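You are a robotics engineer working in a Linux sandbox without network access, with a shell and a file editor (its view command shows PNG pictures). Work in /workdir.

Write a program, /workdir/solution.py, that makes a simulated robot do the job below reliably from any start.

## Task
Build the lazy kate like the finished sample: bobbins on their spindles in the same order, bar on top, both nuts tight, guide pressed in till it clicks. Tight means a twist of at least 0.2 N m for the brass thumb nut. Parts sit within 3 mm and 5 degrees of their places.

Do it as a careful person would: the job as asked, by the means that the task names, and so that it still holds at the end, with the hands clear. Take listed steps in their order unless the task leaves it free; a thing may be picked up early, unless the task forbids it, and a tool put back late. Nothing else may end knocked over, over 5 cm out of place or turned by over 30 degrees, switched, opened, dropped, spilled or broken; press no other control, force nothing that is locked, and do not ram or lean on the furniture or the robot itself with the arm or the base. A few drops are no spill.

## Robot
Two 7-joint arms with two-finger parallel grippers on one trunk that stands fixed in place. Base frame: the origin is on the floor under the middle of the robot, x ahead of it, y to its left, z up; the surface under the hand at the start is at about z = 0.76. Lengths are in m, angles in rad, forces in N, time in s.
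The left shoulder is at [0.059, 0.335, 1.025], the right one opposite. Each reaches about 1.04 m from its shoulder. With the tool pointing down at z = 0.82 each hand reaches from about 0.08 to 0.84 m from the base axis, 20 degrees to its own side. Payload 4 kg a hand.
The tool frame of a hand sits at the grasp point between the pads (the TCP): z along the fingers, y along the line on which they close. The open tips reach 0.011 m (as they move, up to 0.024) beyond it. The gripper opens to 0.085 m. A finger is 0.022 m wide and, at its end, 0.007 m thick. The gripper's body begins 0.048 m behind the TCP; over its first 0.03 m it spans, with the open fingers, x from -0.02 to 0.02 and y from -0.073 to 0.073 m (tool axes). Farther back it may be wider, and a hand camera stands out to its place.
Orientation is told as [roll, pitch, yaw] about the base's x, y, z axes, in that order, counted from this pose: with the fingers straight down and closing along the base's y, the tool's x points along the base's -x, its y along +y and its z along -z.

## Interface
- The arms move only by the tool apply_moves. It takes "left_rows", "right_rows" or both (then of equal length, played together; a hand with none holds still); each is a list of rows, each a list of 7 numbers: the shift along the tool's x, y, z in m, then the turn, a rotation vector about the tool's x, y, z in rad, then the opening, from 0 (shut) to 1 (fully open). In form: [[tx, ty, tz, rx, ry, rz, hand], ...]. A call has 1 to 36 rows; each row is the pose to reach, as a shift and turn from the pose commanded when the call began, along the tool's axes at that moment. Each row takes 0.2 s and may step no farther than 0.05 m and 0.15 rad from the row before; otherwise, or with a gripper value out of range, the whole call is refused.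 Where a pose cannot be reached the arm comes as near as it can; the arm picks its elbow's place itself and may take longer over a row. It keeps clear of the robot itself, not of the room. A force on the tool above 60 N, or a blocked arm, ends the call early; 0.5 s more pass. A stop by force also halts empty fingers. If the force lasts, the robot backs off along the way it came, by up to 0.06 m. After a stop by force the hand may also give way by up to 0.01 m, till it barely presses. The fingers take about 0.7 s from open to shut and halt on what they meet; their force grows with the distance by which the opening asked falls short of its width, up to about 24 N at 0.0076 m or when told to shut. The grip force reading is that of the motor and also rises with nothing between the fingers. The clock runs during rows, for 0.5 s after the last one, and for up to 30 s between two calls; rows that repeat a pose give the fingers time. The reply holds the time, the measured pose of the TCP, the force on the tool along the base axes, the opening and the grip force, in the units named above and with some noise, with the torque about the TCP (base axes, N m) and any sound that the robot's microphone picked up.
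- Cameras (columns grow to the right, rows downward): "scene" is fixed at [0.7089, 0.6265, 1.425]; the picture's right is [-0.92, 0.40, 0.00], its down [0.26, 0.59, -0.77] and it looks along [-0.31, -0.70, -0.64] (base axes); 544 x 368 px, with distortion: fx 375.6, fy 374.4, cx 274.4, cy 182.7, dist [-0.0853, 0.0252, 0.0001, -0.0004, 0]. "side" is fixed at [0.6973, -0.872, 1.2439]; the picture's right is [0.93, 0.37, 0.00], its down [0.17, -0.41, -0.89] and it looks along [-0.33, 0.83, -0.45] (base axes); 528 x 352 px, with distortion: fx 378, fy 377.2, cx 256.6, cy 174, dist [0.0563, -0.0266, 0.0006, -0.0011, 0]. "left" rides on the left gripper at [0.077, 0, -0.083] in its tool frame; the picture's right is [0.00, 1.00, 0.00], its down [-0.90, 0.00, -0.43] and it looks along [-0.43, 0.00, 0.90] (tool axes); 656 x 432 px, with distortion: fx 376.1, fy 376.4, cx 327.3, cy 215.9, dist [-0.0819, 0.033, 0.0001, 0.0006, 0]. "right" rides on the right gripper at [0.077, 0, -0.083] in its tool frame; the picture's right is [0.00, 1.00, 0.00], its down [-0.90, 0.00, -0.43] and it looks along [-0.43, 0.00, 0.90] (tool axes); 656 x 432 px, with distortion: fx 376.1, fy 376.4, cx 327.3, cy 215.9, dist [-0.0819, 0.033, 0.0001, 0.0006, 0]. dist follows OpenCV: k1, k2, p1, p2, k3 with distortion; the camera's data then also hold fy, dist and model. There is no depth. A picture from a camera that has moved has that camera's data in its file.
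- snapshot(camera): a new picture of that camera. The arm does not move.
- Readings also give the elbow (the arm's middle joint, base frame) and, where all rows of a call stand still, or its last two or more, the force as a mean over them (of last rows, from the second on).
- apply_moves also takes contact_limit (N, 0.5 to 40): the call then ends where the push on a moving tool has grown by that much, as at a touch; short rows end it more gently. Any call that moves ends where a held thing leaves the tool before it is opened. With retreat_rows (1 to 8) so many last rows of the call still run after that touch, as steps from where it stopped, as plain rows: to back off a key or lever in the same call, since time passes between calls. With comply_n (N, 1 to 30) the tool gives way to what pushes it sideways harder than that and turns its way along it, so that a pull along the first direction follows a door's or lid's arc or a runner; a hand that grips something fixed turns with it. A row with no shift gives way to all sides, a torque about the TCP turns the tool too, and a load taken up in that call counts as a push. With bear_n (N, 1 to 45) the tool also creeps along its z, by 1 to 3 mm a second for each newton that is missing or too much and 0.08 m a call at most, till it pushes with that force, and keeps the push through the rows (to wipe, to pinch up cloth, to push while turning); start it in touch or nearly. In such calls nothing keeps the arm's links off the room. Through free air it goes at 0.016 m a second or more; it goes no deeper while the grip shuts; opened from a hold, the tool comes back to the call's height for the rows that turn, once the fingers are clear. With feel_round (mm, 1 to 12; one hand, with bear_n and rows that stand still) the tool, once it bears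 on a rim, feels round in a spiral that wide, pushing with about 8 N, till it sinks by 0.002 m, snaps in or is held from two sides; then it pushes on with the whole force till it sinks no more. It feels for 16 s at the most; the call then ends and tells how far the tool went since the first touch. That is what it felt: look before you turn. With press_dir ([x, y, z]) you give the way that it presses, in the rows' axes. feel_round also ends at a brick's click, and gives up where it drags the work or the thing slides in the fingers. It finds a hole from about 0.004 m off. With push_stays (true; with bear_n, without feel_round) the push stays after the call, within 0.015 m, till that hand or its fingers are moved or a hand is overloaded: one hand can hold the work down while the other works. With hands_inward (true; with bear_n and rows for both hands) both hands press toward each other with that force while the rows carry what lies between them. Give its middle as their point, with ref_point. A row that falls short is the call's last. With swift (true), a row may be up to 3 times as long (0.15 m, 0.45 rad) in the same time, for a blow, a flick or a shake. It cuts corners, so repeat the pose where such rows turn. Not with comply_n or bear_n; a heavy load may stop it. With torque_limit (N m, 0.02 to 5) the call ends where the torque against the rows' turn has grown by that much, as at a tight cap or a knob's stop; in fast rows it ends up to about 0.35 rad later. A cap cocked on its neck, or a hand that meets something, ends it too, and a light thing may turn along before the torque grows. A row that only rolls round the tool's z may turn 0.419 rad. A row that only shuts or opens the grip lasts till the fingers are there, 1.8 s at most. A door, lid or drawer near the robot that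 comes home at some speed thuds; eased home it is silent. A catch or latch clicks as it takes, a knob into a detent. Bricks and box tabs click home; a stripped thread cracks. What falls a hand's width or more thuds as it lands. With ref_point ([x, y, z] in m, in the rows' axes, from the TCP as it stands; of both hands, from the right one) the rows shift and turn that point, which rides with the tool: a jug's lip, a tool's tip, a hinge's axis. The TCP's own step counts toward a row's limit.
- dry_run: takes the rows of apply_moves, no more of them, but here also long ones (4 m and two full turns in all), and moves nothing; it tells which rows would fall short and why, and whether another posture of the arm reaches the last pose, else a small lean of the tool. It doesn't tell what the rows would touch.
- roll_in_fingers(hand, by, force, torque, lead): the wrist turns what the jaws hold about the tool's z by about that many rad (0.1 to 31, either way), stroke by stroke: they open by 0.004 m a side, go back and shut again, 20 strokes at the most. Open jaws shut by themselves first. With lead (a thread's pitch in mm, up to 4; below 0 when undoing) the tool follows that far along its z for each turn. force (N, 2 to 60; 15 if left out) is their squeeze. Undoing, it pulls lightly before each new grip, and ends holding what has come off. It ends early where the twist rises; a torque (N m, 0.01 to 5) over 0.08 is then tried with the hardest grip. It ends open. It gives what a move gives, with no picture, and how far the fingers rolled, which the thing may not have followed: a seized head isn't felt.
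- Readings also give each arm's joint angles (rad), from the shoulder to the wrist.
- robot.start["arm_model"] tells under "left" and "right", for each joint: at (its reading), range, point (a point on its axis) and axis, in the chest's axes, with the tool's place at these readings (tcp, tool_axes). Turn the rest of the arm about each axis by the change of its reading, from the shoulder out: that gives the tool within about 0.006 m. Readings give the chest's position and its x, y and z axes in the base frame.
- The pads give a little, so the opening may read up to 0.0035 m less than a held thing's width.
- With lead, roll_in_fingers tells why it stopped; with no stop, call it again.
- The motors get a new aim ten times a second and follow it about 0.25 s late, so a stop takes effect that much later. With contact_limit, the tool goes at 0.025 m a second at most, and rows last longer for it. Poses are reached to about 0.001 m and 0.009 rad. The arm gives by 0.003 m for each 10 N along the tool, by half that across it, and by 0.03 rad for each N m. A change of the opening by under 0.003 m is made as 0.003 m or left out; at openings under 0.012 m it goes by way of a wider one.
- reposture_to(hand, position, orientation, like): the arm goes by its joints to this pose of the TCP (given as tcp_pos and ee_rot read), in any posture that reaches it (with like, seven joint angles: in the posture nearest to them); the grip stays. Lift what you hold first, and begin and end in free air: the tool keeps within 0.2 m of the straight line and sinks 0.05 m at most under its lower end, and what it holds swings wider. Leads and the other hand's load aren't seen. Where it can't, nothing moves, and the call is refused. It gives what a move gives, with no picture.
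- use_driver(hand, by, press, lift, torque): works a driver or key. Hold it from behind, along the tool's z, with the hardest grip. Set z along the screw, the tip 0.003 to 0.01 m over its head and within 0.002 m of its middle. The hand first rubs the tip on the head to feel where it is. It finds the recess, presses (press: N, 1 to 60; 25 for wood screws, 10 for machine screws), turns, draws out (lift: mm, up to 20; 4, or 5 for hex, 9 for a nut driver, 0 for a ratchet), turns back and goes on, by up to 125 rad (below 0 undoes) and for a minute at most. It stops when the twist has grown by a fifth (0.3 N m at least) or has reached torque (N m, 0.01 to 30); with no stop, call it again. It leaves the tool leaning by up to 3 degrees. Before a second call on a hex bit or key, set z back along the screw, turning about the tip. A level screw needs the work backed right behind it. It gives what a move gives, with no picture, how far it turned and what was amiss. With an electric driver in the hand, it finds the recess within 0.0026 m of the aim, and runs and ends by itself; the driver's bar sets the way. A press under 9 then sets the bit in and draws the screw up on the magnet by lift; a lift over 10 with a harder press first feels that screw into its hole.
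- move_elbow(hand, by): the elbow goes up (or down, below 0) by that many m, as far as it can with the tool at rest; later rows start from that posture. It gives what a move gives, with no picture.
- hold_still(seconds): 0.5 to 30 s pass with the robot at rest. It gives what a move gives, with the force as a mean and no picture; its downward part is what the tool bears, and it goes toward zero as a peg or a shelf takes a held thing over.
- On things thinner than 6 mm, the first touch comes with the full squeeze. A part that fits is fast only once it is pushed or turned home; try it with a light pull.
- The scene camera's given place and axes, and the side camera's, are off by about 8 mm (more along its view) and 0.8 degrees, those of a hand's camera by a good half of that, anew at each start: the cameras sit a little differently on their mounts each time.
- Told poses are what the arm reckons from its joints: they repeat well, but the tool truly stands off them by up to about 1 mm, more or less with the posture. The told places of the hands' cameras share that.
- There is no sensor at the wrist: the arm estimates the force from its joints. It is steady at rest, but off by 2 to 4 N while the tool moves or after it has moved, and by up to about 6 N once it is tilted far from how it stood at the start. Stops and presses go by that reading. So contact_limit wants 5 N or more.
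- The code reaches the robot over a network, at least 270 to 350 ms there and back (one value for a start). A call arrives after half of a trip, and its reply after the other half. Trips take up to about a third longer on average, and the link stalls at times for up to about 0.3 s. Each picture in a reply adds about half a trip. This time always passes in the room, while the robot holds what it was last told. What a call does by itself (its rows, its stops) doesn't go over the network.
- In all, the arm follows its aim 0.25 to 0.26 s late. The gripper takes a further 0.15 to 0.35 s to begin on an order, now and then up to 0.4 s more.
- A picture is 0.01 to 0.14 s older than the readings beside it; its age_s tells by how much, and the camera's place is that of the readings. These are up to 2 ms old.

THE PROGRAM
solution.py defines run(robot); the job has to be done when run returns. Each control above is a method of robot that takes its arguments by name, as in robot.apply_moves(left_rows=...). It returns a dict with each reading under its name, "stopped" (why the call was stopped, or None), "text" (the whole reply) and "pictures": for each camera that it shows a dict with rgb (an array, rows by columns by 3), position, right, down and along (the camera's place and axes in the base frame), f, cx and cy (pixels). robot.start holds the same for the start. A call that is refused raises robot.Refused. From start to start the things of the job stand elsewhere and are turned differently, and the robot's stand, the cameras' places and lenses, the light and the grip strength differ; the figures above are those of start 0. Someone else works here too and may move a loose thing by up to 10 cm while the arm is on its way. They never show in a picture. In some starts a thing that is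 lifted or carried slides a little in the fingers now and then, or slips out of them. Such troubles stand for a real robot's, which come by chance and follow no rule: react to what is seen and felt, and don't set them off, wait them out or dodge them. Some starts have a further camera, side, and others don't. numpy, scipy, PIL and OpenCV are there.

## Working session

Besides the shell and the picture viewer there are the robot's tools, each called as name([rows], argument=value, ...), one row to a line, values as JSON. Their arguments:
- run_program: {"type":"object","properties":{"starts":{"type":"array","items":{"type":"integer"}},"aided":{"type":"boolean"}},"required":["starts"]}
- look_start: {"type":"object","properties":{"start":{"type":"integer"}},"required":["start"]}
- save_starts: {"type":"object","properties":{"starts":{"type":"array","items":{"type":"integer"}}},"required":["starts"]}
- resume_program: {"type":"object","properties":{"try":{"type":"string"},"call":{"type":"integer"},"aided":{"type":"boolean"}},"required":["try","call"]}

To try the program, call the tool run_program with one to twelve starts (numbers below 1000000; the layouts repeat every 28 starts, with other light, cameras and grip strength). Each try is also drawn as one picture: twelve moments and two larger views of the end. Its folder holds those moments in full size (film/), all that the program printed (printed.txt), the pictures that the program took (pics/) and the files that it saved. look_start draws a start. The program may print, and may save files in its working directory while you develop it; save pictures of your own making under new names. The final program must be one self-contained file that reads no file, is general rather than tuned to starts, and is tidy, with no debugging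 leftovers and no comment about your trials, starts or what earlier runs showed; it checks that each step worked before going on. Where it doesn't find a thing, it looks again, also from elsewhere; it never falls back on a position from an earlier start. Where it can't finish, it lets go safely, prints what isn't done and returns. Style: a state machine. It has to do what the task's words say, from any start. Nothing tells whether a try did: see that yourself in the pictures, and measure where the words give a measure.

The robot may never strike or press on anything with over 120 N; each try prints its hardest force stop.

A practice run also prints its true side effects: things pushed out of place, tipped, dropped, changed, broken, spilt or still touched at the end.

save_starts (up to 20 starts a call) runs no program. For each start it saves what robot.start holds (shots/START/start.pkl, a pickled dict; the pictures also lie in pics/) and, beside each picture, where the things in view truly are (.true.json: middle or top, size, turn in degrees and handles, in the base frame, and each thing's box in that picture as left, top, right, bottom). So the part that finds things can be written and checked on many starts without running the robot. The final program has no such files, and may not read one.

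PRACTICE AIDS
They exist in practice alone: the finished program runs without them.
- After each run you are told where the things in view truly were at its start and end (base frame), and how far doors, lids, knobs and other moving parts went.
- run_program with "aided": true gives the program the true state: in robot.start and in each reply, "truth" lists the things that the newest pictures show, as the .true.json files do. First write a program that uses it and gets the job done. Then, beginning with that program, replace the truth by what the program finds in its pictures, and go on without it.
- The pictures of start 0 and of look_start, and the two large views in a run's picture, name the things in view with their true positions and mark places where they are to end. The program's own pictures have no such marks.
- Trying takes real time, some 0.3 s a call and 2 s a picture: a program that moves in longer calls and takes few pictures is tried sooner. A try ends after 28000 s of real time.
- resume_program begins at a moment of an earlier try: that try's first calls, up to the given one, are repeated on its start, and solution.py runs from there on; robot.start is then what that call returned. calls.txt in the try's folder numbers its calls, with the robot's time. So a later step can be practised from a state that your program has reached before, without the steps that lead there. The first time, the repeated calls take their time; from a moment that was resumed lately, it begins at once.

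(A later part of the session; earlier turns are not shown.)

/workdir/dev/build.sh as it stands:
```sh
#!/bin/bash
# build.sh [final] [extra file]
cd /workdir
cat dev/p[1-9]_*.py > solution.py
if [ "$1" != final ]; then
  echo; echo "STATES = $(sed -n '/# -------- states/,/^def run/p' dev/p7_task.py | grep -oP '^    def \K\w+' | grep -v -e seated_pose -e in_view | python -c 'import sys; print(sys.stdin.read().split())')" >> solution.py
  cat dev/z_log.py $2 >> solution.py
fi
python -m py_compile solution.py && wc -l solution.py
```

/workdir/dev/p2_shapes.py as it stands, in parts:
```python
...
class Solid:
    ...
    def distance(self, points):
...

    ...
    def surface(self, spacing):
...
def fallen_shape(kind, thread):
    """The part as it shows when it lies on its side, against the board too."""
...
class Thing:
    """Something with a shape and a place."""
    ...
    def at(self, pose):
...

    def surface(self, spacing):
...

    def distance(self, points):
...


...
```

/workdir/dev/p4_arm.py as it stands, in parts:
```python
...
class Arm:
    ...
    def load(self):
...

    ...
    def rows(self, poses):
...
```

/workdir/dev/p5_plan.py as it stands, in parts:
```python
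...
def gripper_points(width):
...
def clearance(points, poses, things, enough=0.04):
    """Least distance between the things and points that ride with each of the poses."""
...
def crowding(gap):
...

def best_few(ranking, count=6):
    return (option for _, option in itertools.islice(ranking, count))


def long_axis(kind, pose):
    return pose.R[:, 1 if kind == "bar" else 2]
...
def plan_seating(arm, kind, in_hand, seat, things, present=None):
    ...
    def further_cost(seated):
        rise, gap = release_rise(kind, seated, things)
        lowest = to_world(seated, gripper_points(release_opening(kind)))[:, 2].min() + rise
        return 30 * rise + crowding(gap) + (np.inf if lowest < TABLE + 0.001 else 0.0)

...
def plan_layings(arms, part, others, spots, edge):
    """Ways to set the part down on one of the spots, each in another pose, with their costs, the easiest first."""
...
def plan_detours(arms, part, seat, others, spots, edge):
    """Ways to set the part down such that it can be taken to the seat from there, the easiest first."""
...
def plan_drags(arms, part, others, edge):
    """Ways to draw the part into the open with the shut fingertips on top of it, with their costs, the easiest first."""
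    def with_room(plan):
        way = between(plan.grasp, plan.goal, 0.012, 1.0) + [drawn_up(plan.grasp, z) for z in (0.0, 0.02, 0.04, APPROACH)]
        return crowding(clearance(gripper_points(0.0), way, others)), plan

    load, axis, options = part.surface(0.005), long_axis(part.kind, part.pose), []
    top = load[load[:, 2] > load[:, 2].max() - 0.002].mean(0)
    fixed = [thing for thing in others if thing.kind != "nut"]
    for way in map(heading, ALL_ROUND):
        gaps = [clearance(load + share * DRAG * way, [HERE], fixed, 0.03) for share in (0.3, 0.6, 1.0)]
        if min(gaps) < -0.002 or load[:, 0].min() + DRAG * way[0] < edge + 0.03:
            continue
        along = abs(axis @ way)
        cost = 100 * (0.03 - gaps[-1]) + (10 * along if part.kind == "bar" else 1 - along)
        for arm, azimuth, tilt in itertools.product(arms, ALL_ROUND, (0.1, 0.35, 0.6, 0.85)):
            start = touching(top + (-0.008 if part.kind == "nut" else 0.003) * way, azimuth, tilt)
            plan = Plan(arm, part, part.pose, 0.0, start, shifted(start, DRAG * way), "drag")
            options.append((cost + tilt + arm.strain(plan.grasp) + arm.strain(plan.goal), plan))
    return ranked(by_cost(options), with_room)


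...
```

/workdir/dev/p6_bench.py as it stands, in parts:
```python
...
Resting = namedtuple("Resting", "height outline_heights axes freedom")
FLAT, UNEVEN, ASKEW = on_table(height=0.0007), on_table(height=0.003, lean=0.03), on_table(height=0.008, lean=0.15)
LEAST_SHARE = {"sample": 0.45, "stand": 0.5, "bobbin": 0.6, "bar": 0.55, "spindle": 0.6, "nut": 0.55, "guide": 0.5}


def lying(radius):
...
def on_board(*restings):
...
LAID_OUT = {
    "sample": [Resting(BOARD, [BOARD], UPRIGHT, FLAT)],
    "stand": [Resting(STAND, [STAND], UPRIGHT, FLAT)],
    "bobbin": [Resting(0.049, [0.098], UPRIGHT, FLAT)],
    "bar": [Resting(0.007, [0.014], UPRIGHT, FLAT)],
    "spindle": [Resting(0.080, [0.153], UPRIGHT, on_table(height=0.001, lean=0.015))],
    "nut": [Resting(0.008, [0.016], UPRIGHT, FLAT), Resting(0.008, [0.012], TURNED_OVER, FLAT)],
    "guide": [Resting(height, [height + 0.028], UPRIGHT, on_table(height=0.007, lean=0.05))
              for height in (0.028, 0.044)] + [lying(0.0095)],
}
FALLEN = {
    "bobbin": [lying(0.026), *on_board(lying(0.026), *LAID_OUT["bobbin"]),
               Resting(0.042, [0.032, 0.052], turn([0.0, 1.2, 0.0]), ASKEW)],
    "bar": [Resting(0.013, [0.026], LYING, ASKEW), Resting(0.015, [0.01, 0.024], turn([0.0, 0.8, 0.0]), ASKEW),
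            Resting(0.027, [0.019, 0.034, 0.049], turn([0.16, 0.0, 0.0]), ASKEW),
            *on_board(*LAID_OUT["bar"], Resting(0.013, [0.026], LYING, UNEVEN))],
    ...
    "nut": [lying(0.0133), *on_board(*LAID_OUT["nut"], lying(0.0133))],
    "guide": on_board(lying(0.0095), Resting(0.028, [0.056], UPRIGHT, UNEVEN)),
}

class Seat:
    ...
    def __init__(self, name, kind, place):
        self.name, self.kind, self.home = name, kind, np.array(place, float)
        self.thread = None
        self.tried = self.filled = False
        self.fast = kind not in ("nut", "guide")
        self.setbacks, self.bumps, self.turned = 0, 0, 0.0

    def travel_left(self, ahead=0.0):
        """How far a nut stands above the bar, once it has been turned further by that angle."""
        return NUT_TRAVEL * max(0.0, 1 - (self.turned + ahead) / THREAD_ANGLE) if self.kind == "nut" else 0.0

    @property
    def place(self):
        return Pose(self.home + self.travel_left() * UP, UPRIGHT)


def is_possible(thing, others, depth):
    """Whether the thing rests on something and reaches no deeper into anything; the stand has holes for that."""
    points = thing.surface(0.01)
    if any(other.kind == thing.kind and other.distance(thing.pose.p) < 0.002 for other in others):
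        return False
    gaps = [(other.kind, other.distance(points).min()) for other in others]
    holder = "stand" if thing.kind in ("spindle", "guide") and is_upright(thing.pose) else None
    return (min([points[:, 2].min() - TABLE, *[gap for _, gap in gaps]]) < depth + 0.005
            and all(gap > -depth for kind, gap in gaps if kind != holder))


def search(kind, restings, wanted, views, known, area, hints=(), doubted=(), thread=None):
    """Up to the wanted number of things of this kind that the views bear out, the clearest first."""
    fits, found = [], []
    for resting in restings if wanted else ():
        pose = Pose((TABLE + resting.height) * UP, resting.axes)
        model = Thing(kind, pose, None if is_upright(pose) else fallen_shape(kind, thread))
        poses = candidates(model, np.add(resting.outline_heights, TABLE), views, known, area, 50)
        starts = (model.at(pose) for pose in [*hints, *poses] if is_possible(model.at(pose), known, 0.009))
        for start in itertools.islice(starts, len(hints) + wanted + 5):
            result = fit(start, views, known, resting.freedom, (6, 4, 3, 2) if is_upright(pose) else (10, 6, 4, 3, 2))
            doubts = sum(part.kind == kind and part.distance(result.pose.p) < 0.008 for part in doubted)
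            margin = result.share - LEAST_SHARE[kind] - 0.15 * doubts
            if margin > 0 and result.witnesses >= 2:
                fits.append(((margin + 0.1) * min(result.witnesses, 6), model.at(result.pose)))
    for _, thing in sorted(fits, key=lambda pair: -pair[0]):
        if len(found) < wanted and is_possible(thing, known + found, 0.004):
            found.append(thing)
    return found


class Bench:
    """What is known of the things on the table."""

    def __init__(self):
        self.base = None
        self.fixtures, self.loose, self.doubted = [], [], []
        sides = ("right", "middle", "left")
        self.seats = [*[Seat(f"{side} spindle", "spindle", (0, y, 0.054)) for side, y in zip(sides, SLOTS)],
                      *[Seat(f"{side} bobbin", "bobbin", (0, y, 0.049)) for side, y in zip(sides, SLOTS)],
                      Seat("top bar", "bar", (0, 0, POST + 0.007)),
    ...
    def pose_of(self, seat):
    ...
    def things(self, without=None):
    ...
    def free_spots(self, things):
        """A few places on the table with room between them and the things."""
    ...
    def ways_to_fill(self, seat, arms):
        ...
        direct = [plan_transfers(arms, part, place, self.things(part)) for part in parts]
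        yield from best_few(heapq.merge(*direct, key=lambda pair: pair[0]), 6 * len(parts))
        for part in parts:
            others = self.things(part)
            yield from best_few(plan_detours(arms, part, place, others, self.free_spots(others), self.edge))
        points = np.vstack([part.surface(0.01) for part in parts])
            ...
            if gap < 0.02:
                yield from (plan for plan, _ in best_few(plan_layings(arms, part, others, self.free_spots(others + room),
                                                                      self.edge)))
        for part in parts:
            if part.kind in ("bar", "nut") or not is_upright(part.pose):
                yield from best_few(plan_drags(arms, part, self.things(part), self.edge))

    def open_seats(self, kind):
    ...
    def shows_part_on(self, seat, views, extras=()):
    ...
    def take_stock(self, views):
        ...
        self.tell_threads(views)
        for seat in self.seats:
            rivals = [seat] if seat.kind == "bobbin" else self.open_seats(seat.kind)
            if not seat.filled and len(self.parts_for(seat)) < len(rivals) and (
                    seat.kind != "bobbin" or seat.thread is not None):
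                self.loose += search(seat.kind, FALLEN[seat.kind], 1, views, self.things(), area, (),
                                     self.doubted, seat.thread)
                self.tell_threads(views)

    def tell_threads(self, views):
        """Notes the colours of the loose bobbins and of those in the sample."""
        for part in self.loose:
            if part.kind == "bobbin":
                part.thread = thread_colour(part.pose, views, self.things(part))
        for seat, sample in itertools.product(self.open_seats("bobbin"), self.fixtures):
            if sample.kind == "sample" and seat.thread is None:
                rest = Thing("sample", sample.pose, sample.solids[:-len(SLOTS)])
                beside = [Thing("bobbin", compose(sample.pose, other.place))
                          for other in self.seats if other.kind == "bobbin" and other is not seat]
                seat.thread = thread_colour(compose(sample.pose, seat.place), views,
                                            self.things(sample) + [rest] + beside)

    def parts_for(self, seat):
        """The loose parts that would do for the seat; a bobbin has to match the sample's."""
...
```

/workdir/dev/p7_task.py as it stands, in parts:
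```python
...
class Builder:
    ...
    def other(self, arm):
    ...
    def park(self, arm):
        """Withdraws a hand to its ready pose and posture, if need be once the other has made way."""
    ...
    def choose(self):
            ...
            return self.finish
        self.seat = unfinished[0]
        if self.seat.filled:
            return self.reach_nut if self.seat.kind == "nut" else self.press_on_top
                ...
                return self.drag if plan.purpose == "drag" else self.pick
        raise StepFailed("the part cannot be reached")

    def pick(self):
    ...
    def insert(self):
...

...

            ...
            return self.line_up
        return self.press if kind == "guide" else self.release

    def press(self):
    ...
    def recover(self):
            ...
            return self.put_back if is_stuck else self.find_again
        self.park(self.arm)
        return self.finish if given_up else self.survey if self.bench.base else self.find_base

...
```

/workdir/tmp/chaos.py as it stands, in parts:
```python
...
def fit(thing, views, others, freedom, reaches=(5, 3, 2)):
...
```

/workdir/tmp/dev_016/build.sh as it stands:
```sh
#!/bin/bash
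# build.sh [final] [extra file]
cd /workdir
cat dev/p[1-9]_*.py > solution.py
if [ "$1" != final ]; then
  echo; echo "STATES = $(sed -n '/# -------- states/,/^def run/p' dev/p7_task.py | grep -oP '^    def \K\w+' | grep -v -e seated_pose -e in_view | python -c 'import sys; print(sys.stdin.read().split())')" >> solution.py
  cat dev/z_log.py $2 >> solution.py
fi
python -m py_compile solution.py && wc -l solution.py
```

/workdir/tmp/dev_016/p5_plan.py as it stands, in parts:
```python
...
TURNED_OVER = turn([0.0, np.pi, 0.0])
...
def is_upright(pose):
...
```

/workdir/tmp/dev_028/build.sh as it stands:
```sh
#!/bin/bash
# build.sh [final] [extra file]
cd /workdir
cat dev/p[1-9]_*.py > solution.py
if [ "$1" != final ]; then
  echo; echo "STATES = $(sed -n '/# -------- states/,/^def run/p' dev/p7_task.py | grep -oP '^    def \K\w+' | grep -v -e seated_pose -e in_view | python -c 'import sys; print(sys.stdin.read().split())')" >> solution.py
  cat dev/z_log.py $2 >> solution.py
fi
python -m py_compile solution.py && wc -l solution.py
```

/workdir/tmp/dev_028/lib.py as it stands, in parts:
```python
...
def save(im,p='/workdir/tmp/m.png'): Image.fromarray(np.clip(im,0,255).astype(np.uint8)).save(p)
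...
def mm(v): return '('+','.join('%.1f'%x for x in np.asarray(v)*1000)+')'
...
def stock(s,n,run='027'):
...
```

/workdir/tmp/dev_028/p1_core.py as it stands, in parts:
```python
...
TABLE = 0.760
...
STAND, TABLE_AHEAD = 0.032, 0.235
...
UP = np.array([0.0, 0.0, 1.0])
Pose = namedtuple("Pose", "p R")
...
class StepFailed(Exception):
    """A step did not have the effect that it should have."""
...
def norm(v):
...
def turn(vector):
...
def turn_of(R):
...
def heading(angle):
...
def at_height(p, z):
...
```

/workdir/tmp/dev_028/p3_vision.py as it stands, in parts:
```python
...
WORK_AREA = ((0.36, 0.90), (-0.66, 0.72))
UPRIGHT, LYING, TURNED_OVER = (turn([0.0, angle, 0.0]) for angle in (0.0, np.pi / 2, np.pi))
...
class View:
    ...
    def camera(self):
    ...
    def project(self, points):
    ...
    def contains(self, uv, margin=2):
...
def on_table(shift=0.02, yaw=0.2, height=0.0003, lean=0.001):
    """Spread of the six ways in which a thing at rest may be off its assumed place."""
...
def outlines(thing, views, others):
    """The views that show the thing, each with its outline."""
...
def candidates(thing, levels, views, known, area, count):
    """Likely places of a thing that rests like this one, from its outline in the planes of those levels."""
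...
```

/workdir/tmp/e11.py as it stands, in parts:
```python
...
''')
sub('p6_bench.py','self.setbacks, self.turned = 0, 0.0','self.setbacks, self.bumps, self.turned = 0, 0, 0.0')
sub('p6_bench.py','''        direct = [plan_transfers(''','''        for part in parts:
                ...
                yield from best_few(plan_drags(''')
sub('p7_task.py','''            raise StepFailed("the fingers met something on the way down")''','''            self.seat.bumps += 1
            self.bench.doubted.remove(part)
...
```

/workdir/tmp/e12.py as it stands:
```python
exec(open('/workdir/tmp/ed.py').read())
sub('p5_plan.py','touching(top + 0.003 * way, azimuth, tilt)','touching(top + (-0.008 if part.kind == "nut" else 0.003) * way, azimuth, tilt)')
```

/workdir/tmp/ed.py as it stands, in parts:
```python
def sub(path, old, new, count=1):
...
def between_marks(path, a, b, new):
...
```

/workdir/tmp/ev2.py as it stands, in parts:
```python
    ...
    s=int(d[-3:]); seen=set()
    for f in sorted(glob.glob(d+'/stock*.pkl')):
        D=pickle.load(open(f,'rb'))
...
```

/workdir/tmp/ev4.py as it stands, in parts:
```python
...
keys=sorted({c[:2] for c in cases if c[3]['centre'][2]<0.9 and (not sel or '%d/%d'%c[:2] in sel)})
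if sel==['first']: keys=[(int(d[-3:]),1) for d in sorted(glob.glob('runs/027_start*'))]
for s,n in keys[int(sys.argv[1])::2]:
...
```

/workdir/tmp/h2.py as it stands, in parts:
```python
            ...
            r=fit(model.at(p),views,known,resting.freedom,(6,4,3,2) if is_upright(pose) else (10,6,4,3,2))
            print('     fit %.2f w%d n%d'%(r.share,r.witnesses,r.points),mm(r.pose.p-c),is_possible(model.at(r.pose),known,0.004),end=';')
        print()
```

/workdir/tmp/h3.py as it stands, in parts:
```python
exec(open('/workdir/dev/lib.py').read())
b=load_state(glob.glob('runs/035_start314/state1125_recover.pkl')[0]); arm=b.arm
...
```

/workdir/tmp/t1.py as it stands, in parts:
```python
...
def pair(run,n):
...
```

```bash
cd /workdir; cat tmp/ed.py; cat > tmp/e13.py <<'E'
exec(open('/workdir/tmp/ed.py').read())
sub('p5_plan.py', '''        return 30 * rise + crowding(gap) + (np.inf if lowest < TABLE + 0.001 else 0.0)''',
'''        return 30 * rise + crowding(gap) + (np.inf if lowest < TABLE + (0.002 if present else 0.009) else 0.0)''')
sub('p5_plan.py', '''        cost = 100 * (0.03 - gaps[-1]) + (10 * along if part.kind == "bar" else 1 - along)
''', '''        cost = 100 * (0.03 - gaps[-1]) + (10 * along if part.kind == "bar" else 1 - along)
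        cost += 3 * way[0] * (top[0] > edge + TABLE_AHEAD + 0.08)
''')
sub('p5_plan.py', '''def best_few(ranking, count=6):
    return (option for _, option in itertools.islice(ranking, count))


''', '')
sub('p6_bench.py', '''    "guide": [Resting(height, [height + 0.028], UPRIGHT, on_table(height=0.007, lean=0.05))
              for height in (0.028, 0.044)] + [lying(0.0095)],
''', '''    "guide": [*[Resting(height, [height + 0.028], UPRIGHT, on_table(height=0.007, lean=0.05))
                for height in (0.028, 0.044)], lying(0.0095), Resting(0.028, [0.04], TURNED_OVER, FLAT)],
''')
sub('p6_bench.py', '''    "guide": on_board(lying(0.0095), Resting(0.028, [0.056], UPRIGHT, UNEVEN)),
''', '''    "guide": [*on_board(lying(0.0095), Resting(0.028, [0.056], UPRIGHT, UNEVEN)),
              *[Resting(0.023, [0.016, 0.032], turn([0.0, lean, 0.0]), ASKEW) for lean in (1.0, 2.15)]],
''')
sub('p6_bench.py', '''        self.setbacks, self.bumps, self.turned = 0, 0, 0.0
''', '''        self.setbacks, self.bumps, self.turned = 0, 0, 0.0
        self.failed_plans = []

    def untried(self, ranking, count=6):
        """The first few plans that are unlike those that have failed here."""
        def is_new(plan):
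            return all(plan.arm is not old.arm or norm(plan.grasp.p - old.grasp.p) > 0.015
                       or norm(turn_of(plan.grasp.R @ old.grasp.R.T)) > 0.18 for old in self.failed_plans)

        return itertools.islice(filter(is_new, (plan for _, plan in ranking)), count)
''')
between_marks('p6_bench.py', 'def is_possible(', 'class Bench:', '''def is_possible(thing, others, depth):
    """Whether the thing rests on something and reaches no deeper into anything but what it is stuck in or on."""
    points = thing.surface(0.01)
    if any(other.kind == thing.kind and other.distance(thing.pose.p) < 0.002 for other in others):
        return False
    gaps = [(other.kind, other.distance(points).min()) for other in others]
    holder = HOLDERS.get(thing.kind) if is_upright(thing.pose) else None
    return (min([points[:, 2].min() - TABLE, *[gap for _, gap in gaps]]) < depth + 0.005
            and all(gap > -depth for kind, gap in gaps if kind != holder))


def best_nearby(thing, views, others, freedom):
    """The best of many quick fits from places round the thing's own, turned every way if it is short and lies."""
    clearest = [view for view, _ in sorted(outlines(thing, views, others), key=lambda pair: -len(pair[1].points))[:4]]
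    spin, count = (1.1, 42) if thing.radius < 0.04 and not is_upright(thing.pose) else (0.0, 20)
    starts = [Pose(thing.pose.p + 0.013 * np.sqrt(k / count) * heading(2.4 * k), turn(k * spin * UP) @ thing.pose.R)
              for k in range(count)]
    fits = [fit(thing.at(start), clearest, others, freedom, (8, 4, 2)) for start in starts]
    return thing.at(max(fits, key=lambda result: result.share).pose)


def search(kind, restings, wanted, views, known, area, hints=(), doubted=(), thread=None, closely=0):
    """Up to the wanted number of things of this kind that the views bear out, the clearest first."""
    fits, found = [], []
    for resting in restings if wanted else ():
        pose = Pose((TABLE + resting.height) * UP, resting.axes)
        model = Thing(kind, pose, None if is_upright(pose) else fallen_shape(kind, thread))
        poses = candidates(model, np.add(resting.outline_heights, TABLE), views, known, area, 50)
        starts = (model.at(pose) for pose in [*hints, *poses] if is_possible(model.at(pose), known, 0.009))
        starts = list(itertools.islice(starts, len(hints) + wanted + 5))
        for start in starts + [best_nearby(start, views, known, resting.freedom) for start in starts[:closely]]:
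            result = fit(start, views, known, resting.freedom, (6, 4, 3, 2) if is_upright(pose) else (10, 6, 4, 3, 2))
            doubts = sum(part.kind == kind and part.distance(result.pose.p) < 0.008 for part in doubted)
            margin = result.share - LEAST_SHARE[kind] - 0.15 * doubts
            if margin > 0 and result.witnesses >= 2:
                fits.append(((margin + 0.1) * min(result.witnesses, 6), model.at(result.pose)))
    for _, thing in sorted(fits, key=lambda pair: -pair[0]):
        if len(found) < wanted and is_possible(thing, known + found, 0.004):
            found.append(thing)
    return found


''')
sub('p6_bench.py', '''"nut": 0.55, "guide": 0.5}
''', '''"nut": 0.55, "guide": 0.5}
HOLDERS = {"spindle": "stand", "guide": "stand", "bobbin": "spindle"}
''')
sub('p6_bench.py', "yield from best_few(heapq.merge(", "yield from seat.untried(heapq.merge(")
sub('p6_bench.py', "yield from best_few(plan_detours(", "yield from seat.untried(plan_detours(")
sub('p6_bench.py', '''                yield from (plan for plan, _ in best_few(plan_layings(arms, part, others, self.free_spots(others + room),
                                                                      self.edge)))
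''', '''                layings = plan_layings(arms, part, others, self.free_spots(others + room), self.edge)
                yield from seat.untried((cost, plan) for cost, (plan, _) in layings)
''')
sub('p6_bench.py', "yield from best_few(plan_drags(", "yield from seat.untried(plan_drags(")
sub('p6_bench.py', '''                self.loose += search(seat.kind, FALLEN[seat.kind], 1, views, self.things(), area, (),
                                     self.doubted, seat.thread)
''', '''                self.loose += search(seat.kind, LAID_OUT[seat.kind] + FALLEN[seat.kind], 1, views, self.things(), area,
                                     (), self.doubted, seat.thread, closely=2)
''')
sub('p7_task.py', '''        return self.press if kind == "guide" else self.release
''', '''        return self.press if kind == "guide" and seated.R[2, 2] < -0.35 else self.release
''')
E
python tmp/e13.py; cat > tmp/h4.py <<'E'
exec(open('/workdir/dev/lib.py').read())
# the two search stages on every first sighting of a fallen part
if not os.path.exists('tmp/cases2.pkl'):
    cases=[]
    for d_ in sorted(glob.glob('runs/027_start*')+glob.glob('runs/035_start*')):
        run,s=d_[5:8],int(d_.split('start')[1]); seen=[]
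        for f in sorted(glob.glob(d_+'/stock*.pkl')):
            d=pickle.load(open(f,'rb')); n=int(f[-6:-4])
            for k,t in d['truth']:
                c=np.array(t['centre'])
                odd=t['tilt']>10 and not (k=='bar' and t['tilt']>170) or (k in('nut','bar') and c[2]>0.78) or (k=='bobbin' and c[2]>0.83)
                if odd and 0.7<c[2]<0.9 and not any(norm(c-o)<0.01 for o in seen) and not (k=='spindle' and t['tilt']<10): cases.append((run,s,n,k,t))
                seen.append(c)
    pickle.dump(cases,open('tmp/cases2.pkl','wb'))
cases=pickle.load(open('tmp/cases2.pkl','rb')); sel=sys.argv[2:]
cs=[c for c in cases if not sel or c[3] in sel or '%d/%d'%c[1:3] in sel]
for run,s,n,k,t in cs[int(sys.argv[1])::2]:
    d=stock(s,n,run); c=np.array(t['centre']); views=d['views']; t0=time.process_time()
    others=[np.array(o['centre']) for kk,o in d['truth'] if o is not t and o['centre']!=t['centre']]
    known=[x for x in d['fixed'] if abs(x.pose.p[1])<2]+[Thing(kk,Pose(*p)) for kk,p in d['loose'] if any(norm(p[0]-o)<0.01 for o in others)]
    base=known[0]; area=(base.pose.p[0]+np.array([-0.27,0.2]),WORK_AREA[1])
    thread=d['threads'][['blue','yellow','red'].index(t['name'].split()[0])] if k=='bobbin' else None
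    if k=='bobbin' and thread is None: continue
    found=search(k,LAID_OUT[k],1,views,known,area); stage=1
    if not found: found=search(k,LAID_OUT[k]+FALLEN[k],1,views,known,area,(),(),thread,2); stage=2
    def tell(f):
        tilt=np.degrees(np.arccos(f.pose.R[2,2])); e=abs(tilt-t['tilt'])
        if k not in('nut','guide'): e=min(e,abs(180-tilt-t['tilt']))
        return ('ok' if norm(f.pose.p-c)<0.005 and e<15 else 'WRONG')+' %s %d'%(mm(f.pose.p-c),tilt)
    print('%d/%d %s t%d z%.3f: stage %d'%(s,n,k[:3],t['tilt'],c[2]-TABLE,stage),tell(found[0]) if found else 'NONE','%.0fs'%(time.process_time()-t0),flush=True)
E
python tmp/h4.py 0 none; python -c "
import pickle,collections; print(collections.Counter(c[3] for c in pickle.load(open('/workdir/tmp/cases2.pkl','rb'))))"
export OMP_NUM_THREADS=1; (timeout 560 python tmp/h4.py 0 nut guide > tmp/o0.txt 2>&1 & timeout 560 python tmp/h4.py 1 nut guide > tmp/o1.txt 2>&1; wait); cat tmp/o0.txt tmp/o1.txt
```

```text
def sub(path, old, new, count=1):
    path = '/workdir/dev/' + path
    s = open(path).read()
    assert old in s, (path, old[:70])
    open(path, 'w').write(s.replace(old, new, count))
def between_marks(path, a, b, new):
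    path = '/workdir/dev/' + path
    s = open(path).read(); i = s.index(a); j = s.index(b, i) if b else len(s)
    open(path, 'w').write(s[:i] + new + s[j:])
Counter({'spindle': 68, 'bobbin': 39, 'guide': 22, 'nut': 11, 'bar': 11})
196/18 nut t39 z0.011: stage 1 WRONG (-0.6,3.7,-3.1) 0 2s
200/2 gui t90 z0.010: stage 1 ok (2.2,-0.2,-1.5) 92 5s
204/3 gui t90 z0.009: stage 2 WRONG (36.9,133.4,51.4) 7 45s
216/18 nut t90 z0.014: stage 2 ok (-1.5,1.0,1.9) 85 30s
216/23 gui t90 z0.039: stage 2 ok (-0.2,-0.3,-1.3) 89 29s
223/1 gui t90 z0.009: stage 1 ok (0.3,-0.1,2.0) 88 4s
309/8 nut t180 z0.008: stage 1 ok (0.1,-0.4,0.0) 179 2s
309/15 gui t180 z0.028: stage 1 ok (0.4,0.2,0.3) 179 4s
314/17 gui t90 z0.010: stage 1 ok (-0.7,0.9,-0.2) 88 4s
319/13 gui t124 z0.022: stage 1 WRONG (-0.0,-0.3,-5.1) 123 4s
321/18 gui t90 z0.010: stage 1 ok (-0.1,0.5,-2.5) 89 4s
322/23 gui t90 z0.010: stage 1 ok (1.4,0.5,-1.1) 95 4s
322/25 gui t90 z0.009: stage 1 ok (1.1,-0.1,1.1) 97 4s
324/21 nut t0 z0.037: stage 2 ok (-1.0,-0.4,0.4) 0 25s
326/13 nut t180 z0.008: stage 1 ok (-0.5,0.0,-0.3) 179 2s
327/15 gui t90 z0.010: stage 1 ok (-0.1,0.1,-0.0) 89 4s
329/18 gui t90 z0.039: stage 2 ok (0.1,-0.2,-2.3) 89 26s
198/19 gui t90 z0.010: stage 1 ok (0.1,0.8,-0.7) 92 6s
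200/25 gui t90 z0.009: stage 1 ok (0.9,-0.4,-1.0) 89 4s
204/7 gui t90 z0.010: stage 2 ok (-0.7,-0.0,-0.6) 89 36s
216/19 nut t0 z0.037: stage 2 ok (0.0,0.0,0.9) 0 31s
221/20 gui t90 z0.010: stage 1 ok (-0.4,0.8,-0.5) 88 6s
223/18 gui t90 z0.039: stage 2 ok (-0.8,-0.2,-0.8) 90 30s
309/9 nut t90 z0.014: stage 2 ok (-0.5,-0.5,-0.6) 91 19s
311/7 gui t90 z0.010: stage 2 ok (1.3,-0.1,0.4) 86 35s
318/18 gui t90 z0.010: stage 1 ok (0.2,0.1,-0.9) 88 4s
321/17 nut t0 z0.037: stage 2 ok (-0.1,-1.7,0.1) 0 19s
322/16 nut t180 z0.008: stage 1 ok (0.4,-1.0,-0.2) 179 1s
322/24 gui t90 z0.010: stage 1 ok (0.7,0.8,-0.4) 97 3s
322/27 gui t90 z0.010: stage 1 ok (1.3,0.1,-1.2) 92 5s
325/9 gui t90 z0.010: stage 1 ok (-0.6,1.2,-1.4) 88 4s
326/14 nut t90 z0.013: stage 2 ok (-0.4,1.3,-1.2) 88 24s
329/11 nut t0 z0.037: stage 2 ok (-0.1,0.3,0.7) 0 17s
```

```bash
cd /workdir; cat > tmp/e14.py <<'E'
exec(open('/workdir/tmp/ed.py').read())
sub('p7_task.py', '''        self.seat = unfinished[0]
        if self.seat.filled:''', '''        self.seat, self.plan = unfinished[0], None
        if self.seat.filled:''')
sub('p7_task.py', '''        raise StepFailed("the part cannot be reached")
''', '''        self.seat.failed_plans = []
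        raise StepFailed("the part cannot be reached")
''')
sub('p7_task.py', '''        self.park(self.arm)
        return self.finish if given_up''', '''        if self.plan:
            self.seat.failed_plans.append(self.plan)
        self.park(self.arm)
        return self.finish if given_up''')
E
python tmp/e14.py; export OMP_NUM_THREADS=1; (timeout 1500 python tmp/h4.py 0 spindle bobbin bar > tmp/o0.txt 2>&1 & timeout 1500 python tmp/h4.py 1 spindle bobbin bar > tmp/o1.txt 2>&1; wait); cat tmp/o0.txt tmp/o1.txt | grep -c ok;  cat tmp/o0.txt tmp/o1.txt | grep -v " ok "
```

```text
Still running in the background as job /tmp/bash_jobs.1000/6502c737e687 (pid 9722).
```

```bash
cat /tmp/bash_jobs.1000/6502c737e687/stdout
```

```text
105
196/15 bob t109 z0.040: stage 2 WRONG (-22.9,100.0,-9.7) 84 15s
198/3 spi t90 z0.034: stage 2 WRONG (32.8,-130.4,-2.8) 90 14s
200/11 bob t3 z0.087: stage 2 NONE 15s
203/9 bob t90 z0.026: stage 2 NONE 19s
216/10 bob t90 z0.026: stage 2 NONE 14s
221/4 spi t90 z0.034: stage 2 WRONG (111.3,-91.1,-10.8) 70 12s
221/6 bob t90 z0.026: stage 2 NONE 16s
326/2 spi t90 z0.005: stage 2 WRONG (-4.5,0.3,7.5) 87 13s
327/4 spi t90 z0.005: stage 1 WRONG (-295.3,-624.7,73.6) 1 1s
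200/10 bob t13 z0.082: stage 2 WRONG (-9.8,-0.1,-2.0) 0 16s
204/13 bob t90 z0.026: stage 2 WRONG (0.1,-171.2,13.5) 70 16s
314/6 bob t0 z0.078: stage 2 NONE 14s
324/2 spi t90 z0.005: stage 2 WRONG (9.0,-29.2,3.7) 89 15s
```

```bash
cd /workdir; cat > tmp/h5.py <<'E'
exec(open('/workdir/dev/lib.py').read())
cases=pickle.load(open('tmp/cases2.pkl','rb')); rows=[]
for run,s,n,k,t in [c for c in cases if '%d/%d'%c[1:3] in sys.argv[2:] and c[3]==sys.argv[1]]:
    d=stock(s,n,run); c=np.array(t['centre']); views=d['views']
    others=[np.array(o['centre']) for kk,o in d['truth'] if o['centre']!=t['centre']]
    known=[x for x in d['fixed'] if abs(x.pose.p[1])<2]+[Thing(kk,Pose(*p)) for kk,p in d['loose'] if any(norm(p[0]-o)<0.01 for o in others)]
    base=known[0]; area=(base.pose.p[0]+np.array([-0.27,0.2]),WORK_AREA[1])
    thread=d['threads'][['blue','yellow','red'].index(t['name'].split()[0])] if k=='bobbin' else None
    print('==',s,n,t['name'],mm(c-base.pose.p),t['tilt'])
    for resting in LAID_OUT[k]+FALLEN[k]:
        pose=Pose((TABLE+resting.height)*UP,resting.axes)
        if abs(pose.p[2]-c[2])>0.008 or (t['tilt']>45)==is_upright(pose): continue
        model=Thing(k,pose,None if is_upright(pose) else fallen_shape(k,thread))
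        poses=candidates(model,np.add(resting.outline_heights,TABLE),views,known,area,50)
        ok=[p for p in poses if is_possible(model.at(p),known,0.009)]
        near=[(i,p) for i,p in enumerate(poses) if norm((p.p-c)[:2])<0.02]
        print(' h %.3f'%resting.height,len(poses),len(ok),[(i,mm(p.p-c),[j for j,q in enumerate(ok) if q is p]) for i,p in near])
        for p in [p for i,p in near]+[Pose(at_height(c,pose.p[2]),turn(a*UP)@pose.R) for a in ([0] if is_upright(pose) else np.radians(t['yaw'])+np.arange(2)*np.pi/2)]:
            r=fit(model.at(p),views,known,resting.freedom,(6,4,3,2) if is_upright(pose) else (10,6,4,3,2))
            print('     fit %.2f w%d n%d'%(r.share,r.witnesses,r.points),mm(r.pose.p-c),is_possible(model.at(r.pose),known,0.004),end=';')
        print()
    vs=[v for v in views if v.contains(v.project(c),0)]; vs=sorted(vs,key=lambda v:norm(v.camera.p-c))[:6]
    ims=[cv2.getRectSubPix(v.rgb,(190,190),tuple(map(float,v.project(c)))) for v in vs]
    while len(ims)<6: ims.append(np.zeros((190,190,3)))
    rows.append(np.hstack(ims))
save(np.vstack(rows))
E
python tmp/h5.py bobbin 203/9 216/10 221/6 204/13 314/6
```

```text
== 203 9 blue bobbin (-173.3,212.7,-4.4) 90
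 h 0.026 50 47 [(3, '(-6.7,-12.0,0.0)', [3])]
     fit 0.31 w1 n967 (-3.8,-9.5,2.9) True;     fit 0.18 w0 n706 (-0.1,1.7,1.6) True;     fit 0.72 w9 n921 (0.6,2.2,0.6) True;
== 204 13 yellow bobbin (-115.3,250.7,-2.9) 90
 h 0.026 50 40 []
     fit 0.17 w0 n1178 (1.2,-0.1,2.8) True;     fit 0.84 w8 n1168 (-0.6,-0.9,0.3) True;
== 204 13 red bobbin (-114.3,79.7,11.1) 109
 h 0.042 50 44 [(0, '(0.3,-13.0,2.0)', [0]), (1, '(-1.7,1.0,2.0)', [1])]
     fit 0.26 w0 n1459 (-1.4,-6.7,-3.6) False;     fit 0.92 w10 n1414 (-0.9,-0.2,-0.4) True;     fit 0.17 w0 n1817 (2.6,1.1,-1.1) True;     fit 0.22 w0 n1453 (-1.0,1.6,6.6) False;
== 216 10 blue bobbin (-159.7,86.0,-3.3) 90
 h 0.026 50 43 []
     fit 0.14 w0 n962 (4.5,5.3,7.0) False;     fit 0.71 w10 n1396 (-0.4,-0.1,0.9) True;
== 221 6 blue bobbin (-153.0,1.3,-2.3) 90
 h 0.026 50 31 []
     fit 0.08 w0 n1639 (-0.3,-0.6,-3.1) True;     fit 0.69 w10 n1795 (-0.7,0.7,-0.2) True;
== 314 6 yellow bobbin (-0.7,66.3,49.6) 0
 h 0.079 50 14 [(6, '(-11.3,-3.0,0.5)', [3])]
     fit 0.33 w1 n319 (-9.6,-1.6,-0.1) True;     fit 0.98 w8 n285 (0.1,0.8,-0.1) True;
```

View /workdir/tmp/m.png

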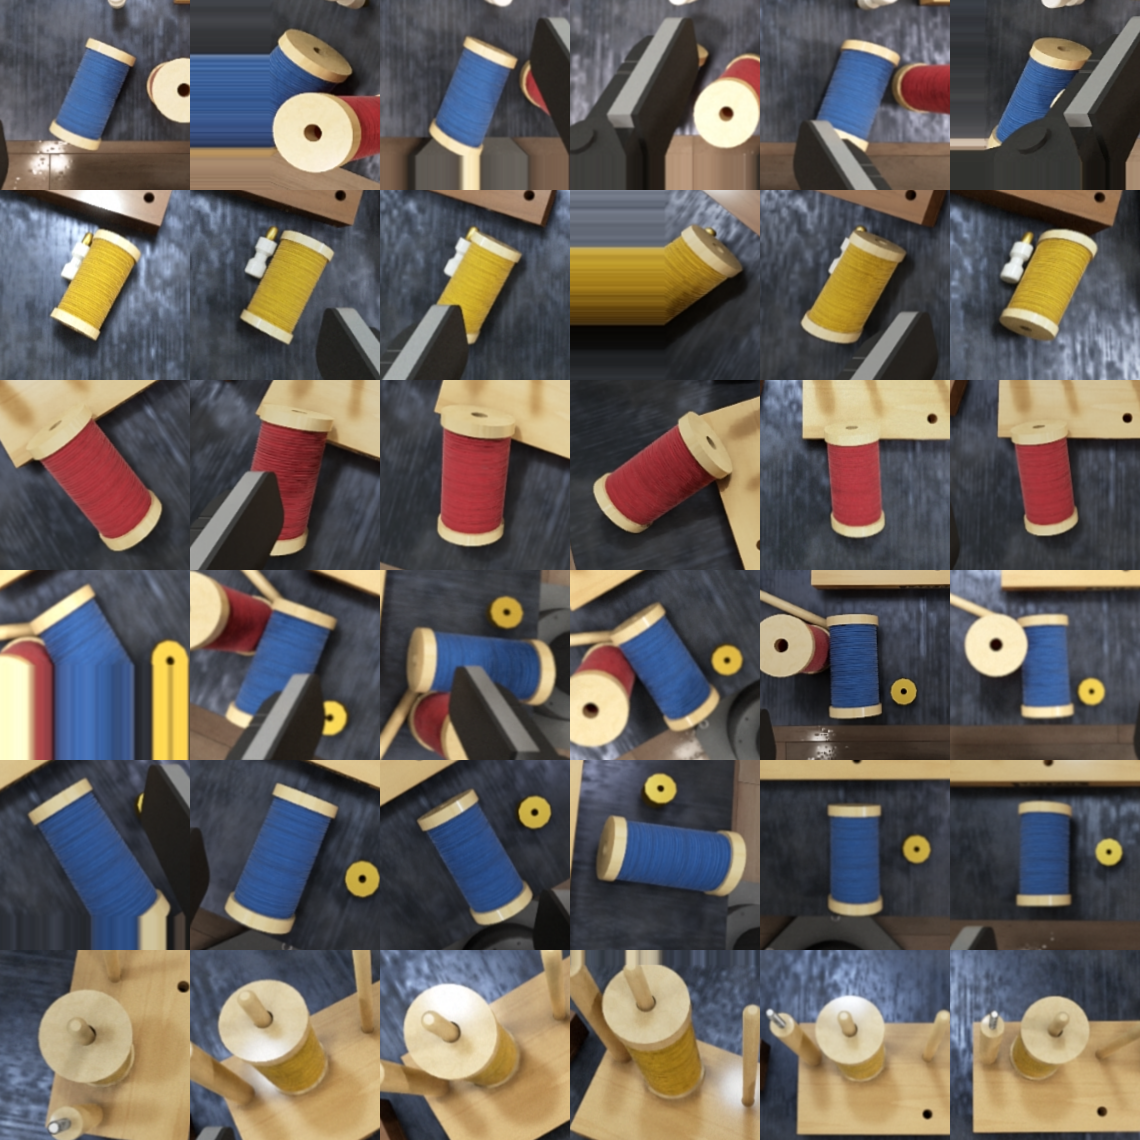

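```bash
cd /workdir; python - <<'E'
import pickle
for f in ('027_start203/stock09','027_start221/stock06','035_start318/stock08'):
    print(pickle.load(open('runs/%s.pkl'%f,'rb'))['threads'])
E
sed -n 1,30p tmp/ev4.py
```

```text
[array([0.1908136 , 0.31223273, 0.49141216], dtype=float32), array([0.54254776, 0.37790415, 0.07269546], dtype=float32), array([0.6461638 , 0.17537276, 0.17196558], dtype=float32)]
[array([0.17668036, 0.30518124, 0.5091807 ], dtype=float32), array([0.545316  , 0.37553513, 0.07411384], dtype=float32), array([0.646016  , 0.16943808, 0.1767274 ], dtype=float32)]
[array([ 59.469193,  99.98415 , 162.55556 ], dtype=float32), array([164.81502 , 111.34227 ,  20.960434], dtype=float32), array([188.48068 ,  47.84832 ,  46.768658], dtype=float32)]
exec(open('/workdir/dev/lib.py').read())
# whole take_stock on recorded stocks
cases=pickle.load(open('tmp/cases.pkl','rb')); sel=sys.argv[2:]
keys=sorted({c[:2] for c in cases if c[3]['centre'][2]<0.9 and (not sel or '%d/%d'%c[:2] in sel)})
if sel==['first']: keys=[(int(d[-3:]),1) for d in sorted(glob.glob('runs/027_start*'))]
for s,n in keys[int(sys.argv[1])::2]:
    d=stock(s,n); V=d['views']; t0=time.process_time(); b=Bench(); b.base=d['fixed'][0]
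    if n>1: b.fixtures=[x for x in d['fixed'] if x.kind in('sample','stand')]
    for seat in b.seats: seat.filled=any(x.kind==seat.kind and norm(x.pose.p-b.pose_of(seat).p)<0.01 for x in d['fixed'])
    V1=stock(s,1)['views']; b0=Bench(); b0.base=b.base; b0.fixtures=[x for x in d['fixed'] if x.kind=='sample']; b0.tell_threads(V1)
    for a,c in zip(b.seats,b0.seats): a.thread=c.thread if n>1 else None
    b.take_stock(V); T=[(k,t) for k,t in d['truth'] if t['centre'][2]>TABLE]
    same=lambda p,k,t: p.kind==k and norm(p.pose.p-t['centre'])<0.006 and (abs(np.degrees(np.arccos(np.clip(p.pose.R[2,2],-1,1)))-t['tilt'])<15 or k not in('nut','guide'))
    bad=['FALSE %s %s'%(p.kind,mm(p.pose.p-b.base.pose.p)) for p in b.loose if not any(same(p,k,t) for k,t in T)]
    bad+=['MISS %s %s t%d'%(k,mm(t['centre']-b.base.pose.p),t['tilt']) for k,t in T if not any(same(p,k,t) for p in b.loose)]
    print('%d/%d %.0fs'%(s,n,time.process_time()-t0),len(b.fixtures),[len(b.parts_for(x)) for x in b.seats[3:6] if not x.filled],*bad,flush=True)
```

```bash
cd /workdir; cat > tmp/e15.py <<'E'
exec(open('/workdir/tmp/ed.py').read())
between_marks('p6_bench.py', '''        for seat in self.seats:
            rivals =''', '    def tell_threads', '''        for seat in self.seats:
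            rivals = [seat] if seat.kind == "bobbin" else self.open_seats(seat.kind)
            if not seat.filled and len(self.parts_for(seat)) < len(rivals):
                self.loose += self.find_fallen(seat, views, area)
                self.tell_threads(views)

    def find_fallen(self, seat, views, area):
        """The part for this seat, however it lies; a bobbin may also have dropped on to another spindle."""
        if seat.kind == "bobbin":
            for other in self.open_seats("bobbin"):
                bobbin = Thing("bobbin", self.pose_of(other))
                if self.shows_part_on(other, views) and is_possible(bobbin, self.things(), 0.004):
                    return [bobbin]
            if seat.thread is None:
                return []
        return search(seat.kind, LAID_OUT[seat.kind] + FALLEN[seat.kind], 1, views, self.things(), area,
                      doubted=self.doubted, thread=seat.thread, closely=2)

''')
sub('p5_plan.py', '''        return crowding(clearance(gripper_points(0.0), way, others)), plan

    load, axis, options = part.surface(0.005), long_axis(part.kind, part.pose), []
''', '''        wrist = points[points[:, 2] < -0.1]
        return crowding(min(clearance(points, way, others), clearance(wrist, way, others) - 0.015)), plan

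    points, load, axis, options = gripper_points(0.0), part.surface(0.005), long_axis(part.kind, part.pose), []
''')
E
python tmp/e15.py; sed -i "s/    if k=='bobbin' and thread is None: continue/    if k=='bobbin' and thread is None: continue\n    if k=='bobbin': thread=200*unit(thread)/" tmp/h4.py; export OMP_NUM_THREADS=1; (timeout 560 python tmp/h4.py 0 bobbin > tmp/o0.txt 2>&1 & timeout 560 python tmp/h4.py 1 bobbin > tmp/o1.txt 2>&1; wait); cat tmp/o0.txt tmp/o1.txt | grep -c ok;  cat tmp/o0.txt tmp/o1.txt | grep -v " ok "
```

```text
35
200/11 bob t3 z0.087: stage 2 NONE 19s
200/10 bob t13 z0.082: stage 2 WRONG (-9.8,-0.1,-2.0) 0 18s
204/13 bob t90 z0.026: stage 2 WRONG (0.1,-171.3,13.9) 70 20s
314/6 bob t0 z0.078: stage 2 NONE 15s
```

```bash
cd /workdir; for d in runs/028_start* runs/026_start*; do echo -n "${d#runs/}: "; grep "try_nut" $d/log.txt | sed 's/.*turned \([0-9.]*\) resisted \([0-9]\).*/\1:\2/' | tr '\n' ' '; echo; done; grep -h "torque_limit" runs/028_start28[0-4]/log.txt | sed 's/  */ /g' | cut -c1-200 | head -12
```

```text
028_start280: 39.3:1 40.6:2 39.2:1 40.4:2 
028_start281: 39.3:1 40.7:1 42.0:2 39.3:1 40.7:1 42.2:1 43.7:1 44.8:2 
028_start282: 38.3:1 39.7:1 41.1:2 39.2:1 40.4:2 
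028_start283: 38.0:1 38.4:2 38.3:1 39.5:2 
028_start284: 38.4:1 38.6:2 38.3:1 38.4:2 
028_start285: 38.7:1 39.9:2 39.5:0 40.7:1 41.9:2 
028_start286: 39.5:0 40.7:1 41.9:2 39.2:1 40.4:2 
028_start287: 38.0:1 39.1:2 38.1:1 39.3:2 
028_start288: 38.3:1 38.8:2 38.2:1 38.6:2 
028_start289: 37.9:1 39.1:2 38.2:1 39.5:2 
028_start290: 39.5:0 40.8:1 42.1:2 39.4:1 40.7:2 
028_start307: 38.1:0 39.4:1 40.7:2 38.3:1 39.8:1 41.1:2 
026_start169: 38.0:1 [431 853s]    try_nut nut [74] share 0.98 n128 moved (-1.8,-0.6,3.1) err(0.3,1.6,2.3) tilt 0/0.2 [431 853s] !! FAILED try_nut StepFailed('the nut has not come down on the bar') 38.3:1 [527 1068s]    try_nut nut [88] share 1.00 n130 moved (-0.4,-0.1,1.3) err(-0.8,1.7,-0.3) tilt 0/0.1 39.7:2 39.4:1 [632 1341s]    try_nut nut [96] share 1.00 n131 moved (-0.1,0.1,1.2) err(-0.3,0.3,1.1) tilt 0/0.1 40.8:2 
026_start171: 
026_start172: 39.2:1 [405 886s]    try_nut nut [75] share 1.00 n131 moved (-0.2,-0.0,1.7) err(-1.7,0.9,0.8) tilt 0/0.1 40.4:2 39.1:1 [518 1188s]    try_nut nut [83] share 1.00 n131 moved (-0.1,0.4,-0.1) err(-0.5,1.2,-1.0) tilt 0/0.1 40.3:2 
026_start173: 
026_start174: 39.3:1 [394 846s]    try_nut nut [71] share 0.98 n131 moved (-0.0,0.1,1.1) err(0.2,-0.2,1.9) tilt 0/0.0 40.5:2 39.2:1 [499 1116s]    try_nut nut [79] share 1.00 n131 moved (0.2,0.1,0.3) err(-0.2,-0.8,0.4) tilt 0/0.1 40.4:2 
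026_start176: 38.2:1 [396 895s]    try_nut nut [71] share 1.00 n118 moved (-2.1,-1.1,2.4) err(0.8,-0.2,3.1) tilt 0/0.0 39.5:2 
026_start177: 38.0:1 [390 897s]    try_nut nut [67] share 1.00 n124 moved (-1.0,-0.6,1.3) err(0.7,0.5,1.4) tilt 0/0.1 39.3:2 39.3:1 [498 1212s]    try_nut nut [75] share 1.00 n131 moved (0.1,0.2,0.0) err(0.6,-1.0,0.2) tilt 0/0.1 40.7:2 
026_start179: 39.2:1 [494 1073s]    try_nut nut [93] share 1.00 n132 moved (0.3,-0.0,-0.4) err(0.6,0.9,-0.8) tilt 0/0.2 40.4:2 38.6:1 [601 1363s]    try_nut nut [101] share 1.00 n131 moved (0.1,0.2,0.3) err(0.5,1.0,1.2) tilt 0/0.2 39.8:2 
026_start182: 38.5:1 [457 983s]    try_nut nut [80] share 1.00 n127 moved (-1.0,-0.7,1.8) err(-1.3,0.1,1.3) tilt 0/0.1 38.9:2 38.0:1 [573 1295s]    try_nut nut [88] share 1.00 n130 moved (-0.1,0.2,0.6) err(0.6,-0.5,1.5) tilt 0/0.1 39.4:2 
026_start186: 39.4:1 [477 975s]    try_nut nut [88] share 1.00 n131 moved (0.0,0.3,0.2) err(0.6,0.2,-0.3) tilt 0/0.2 40.7:2 40.2:1 [590 1277s]    try_nut nut [96] share 1.00 n131 moved (0.3,-0.0,0.1) err(-0.5,2.4,-0.1) tilt 0/0.3 40.9:2 
026_start191: 38.9:0 40.3:0 41.5:1 [414 905s]    try_nut nut [75] share 1.00 n131 moved (0.2,-0.1,0.5) err(-0.2,0.1,0.6) tilt 0/0.1 41.9:2 39.3:1 [521 1188s]    try_nut nut [83] share 0.99 n132 moved (0.0,0.2,-0.4) err(0.7,0.7,0.4) tilt 0/0.1 40.5:2 
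026_start195: 
[437 1016s] call right {'torque_limit': 0.2} p [0.6331, -0.1755, 0.9399] F [-1.1, 0.3, 0.4] M [-0.14, -0.13, -0.11] w 0.026 stopped in row 4 (): the torque grew by the amount 
[441 1025s] call right {'torque_limit': 0.5} p [0.6319, -0.1737, 0.9397] F [-1.1, -2.5, 0.6] M [0.26, -0.23, -0.08] w 0.0264 stopped in row 9 (): the torque grew by the amount 
[445 1032s] call right {'torque_limit': 0.2} p [0.6326, -0.1754, 0.9399] F [0.3, -0.8, 2.4] M [0.04, 0.02, -0.04] w 0.026 stopped in row 5 (): the torque grew by the amount 
[548 1310s] call left {'torque_limit': 0.2} p [0.6321, 0.0552, 0.9404] F [-0.6, 2.2, 0.4] M [-0.32, -0.19, 0.01] w 0.0264 stopped in row 2 (: the torque grew by the amount 
[556 1325s] call left {'torque_limit': 0.2} p [0.6326, 0.0551, 0.9409] F [-0.9, 2.0, 1.2] M [-0.2, -0.06, -0.18] w 0.026 stopped in row 2 (: the torque grew by the amount 
[379 846s] call right {'torque_limit': 0.5} p [0.6806, -0.0266, 0.9411] F [1.0, -1.8, 1.4] M [0.46, 0.26, 0.13] w 0.0265 stopped in row 11 d): the torque grew by the amoun 
[407 929s] call right {'torque_limit': 0.2} p [0.6815, -0.0277, 0.9386] F [2.1, 0.5, -1.1] M [0.09, 0.38, 0.08] w 0.0269 stopped in row 2 (): the torque grew by the amount 
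[423 961s] call right {'torque_limit': 0.2} p [0.6815, -0.0277, 0.9386] F [-0.7, -1.6, -0.2] M [0.26, -0.05, 0.04] w 0.0265 stopped in row 2 (): the torque grew by the amount 
[525 1243s] call left {'torque_limit': 0.2} p [0.6843, 0.2052, 0.938] F [-0.8, -1.4, -0.4] M [-0.08, -0.23, 0.04] w 0.0269 stopped in row 3 (: the torque grew by the amount 
[553 1302s] call left {'torque_limit': 0.5} p [0.6831, 0.208, 0.9381] F [-0.5, -2.3, 1.8] M [0.38, -0.08, 0.05] w 0.0269 stopped in row 9 (: the torque grew by the amount 
[557 1309s] call left {'torque_limit': 0.2} p [0.6846, 0.2054, 0.939] F [0.1, -2.0, -2.1] M [0.14, 0.04, 0.11] w 0.0269 stopped in row 2 (: the torque grew by the amount 
[370 822s] call right {'torque_limit': 0.5} p [0.7794, -0.074, 0.9436] F [-1.9, -1.8, 0.5] M [0.47, -0.09, 0.3] w 0.0267 stopped in row 12 d): the torque grew by the amoun 
```

```bash
cd /workdir; dev/build.sh final; awk 'length>120 {print FILENAME": "FNR": "length}' dev/p*.py; python -m pyflakes solution.py 2>&1 | head; python - <<'E'
import ast,re
src=open('/workdir/solution.py').read(); tree=ast.parse(src); names=set()
for n in ast.walk(tree):
    if isinstance(n,(ast.FunctionDef,ast.ClassDef)): names.add(n.name)
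    if isinstance(n,ast.Name) and isinstance(n.ctx,ast.Store) and n.id.isupper(): names.add(n.id)
    if isinstance(n,ast.Attribute) and isinstance(n.ctx,ast.Store): names.add(n.attr)
print([n for n in sorted(names) if len(re.findall(r'\b'+n+r'\b',src))<2])
E
```

```text
1864 solution.py
dev/p2_shapes.py: 103: 122
dev/p3_vision.py: 195: 122
dev/p3_vision.py: 197: 121
dev/p5_plan.py: 202: 121
dev/p5_plan.py: 224: 121
dev/p5_plan.py: 226: 121
dev/p7_task.py: 137: 123
python3.13: No module named pyflakes
['moment']
```

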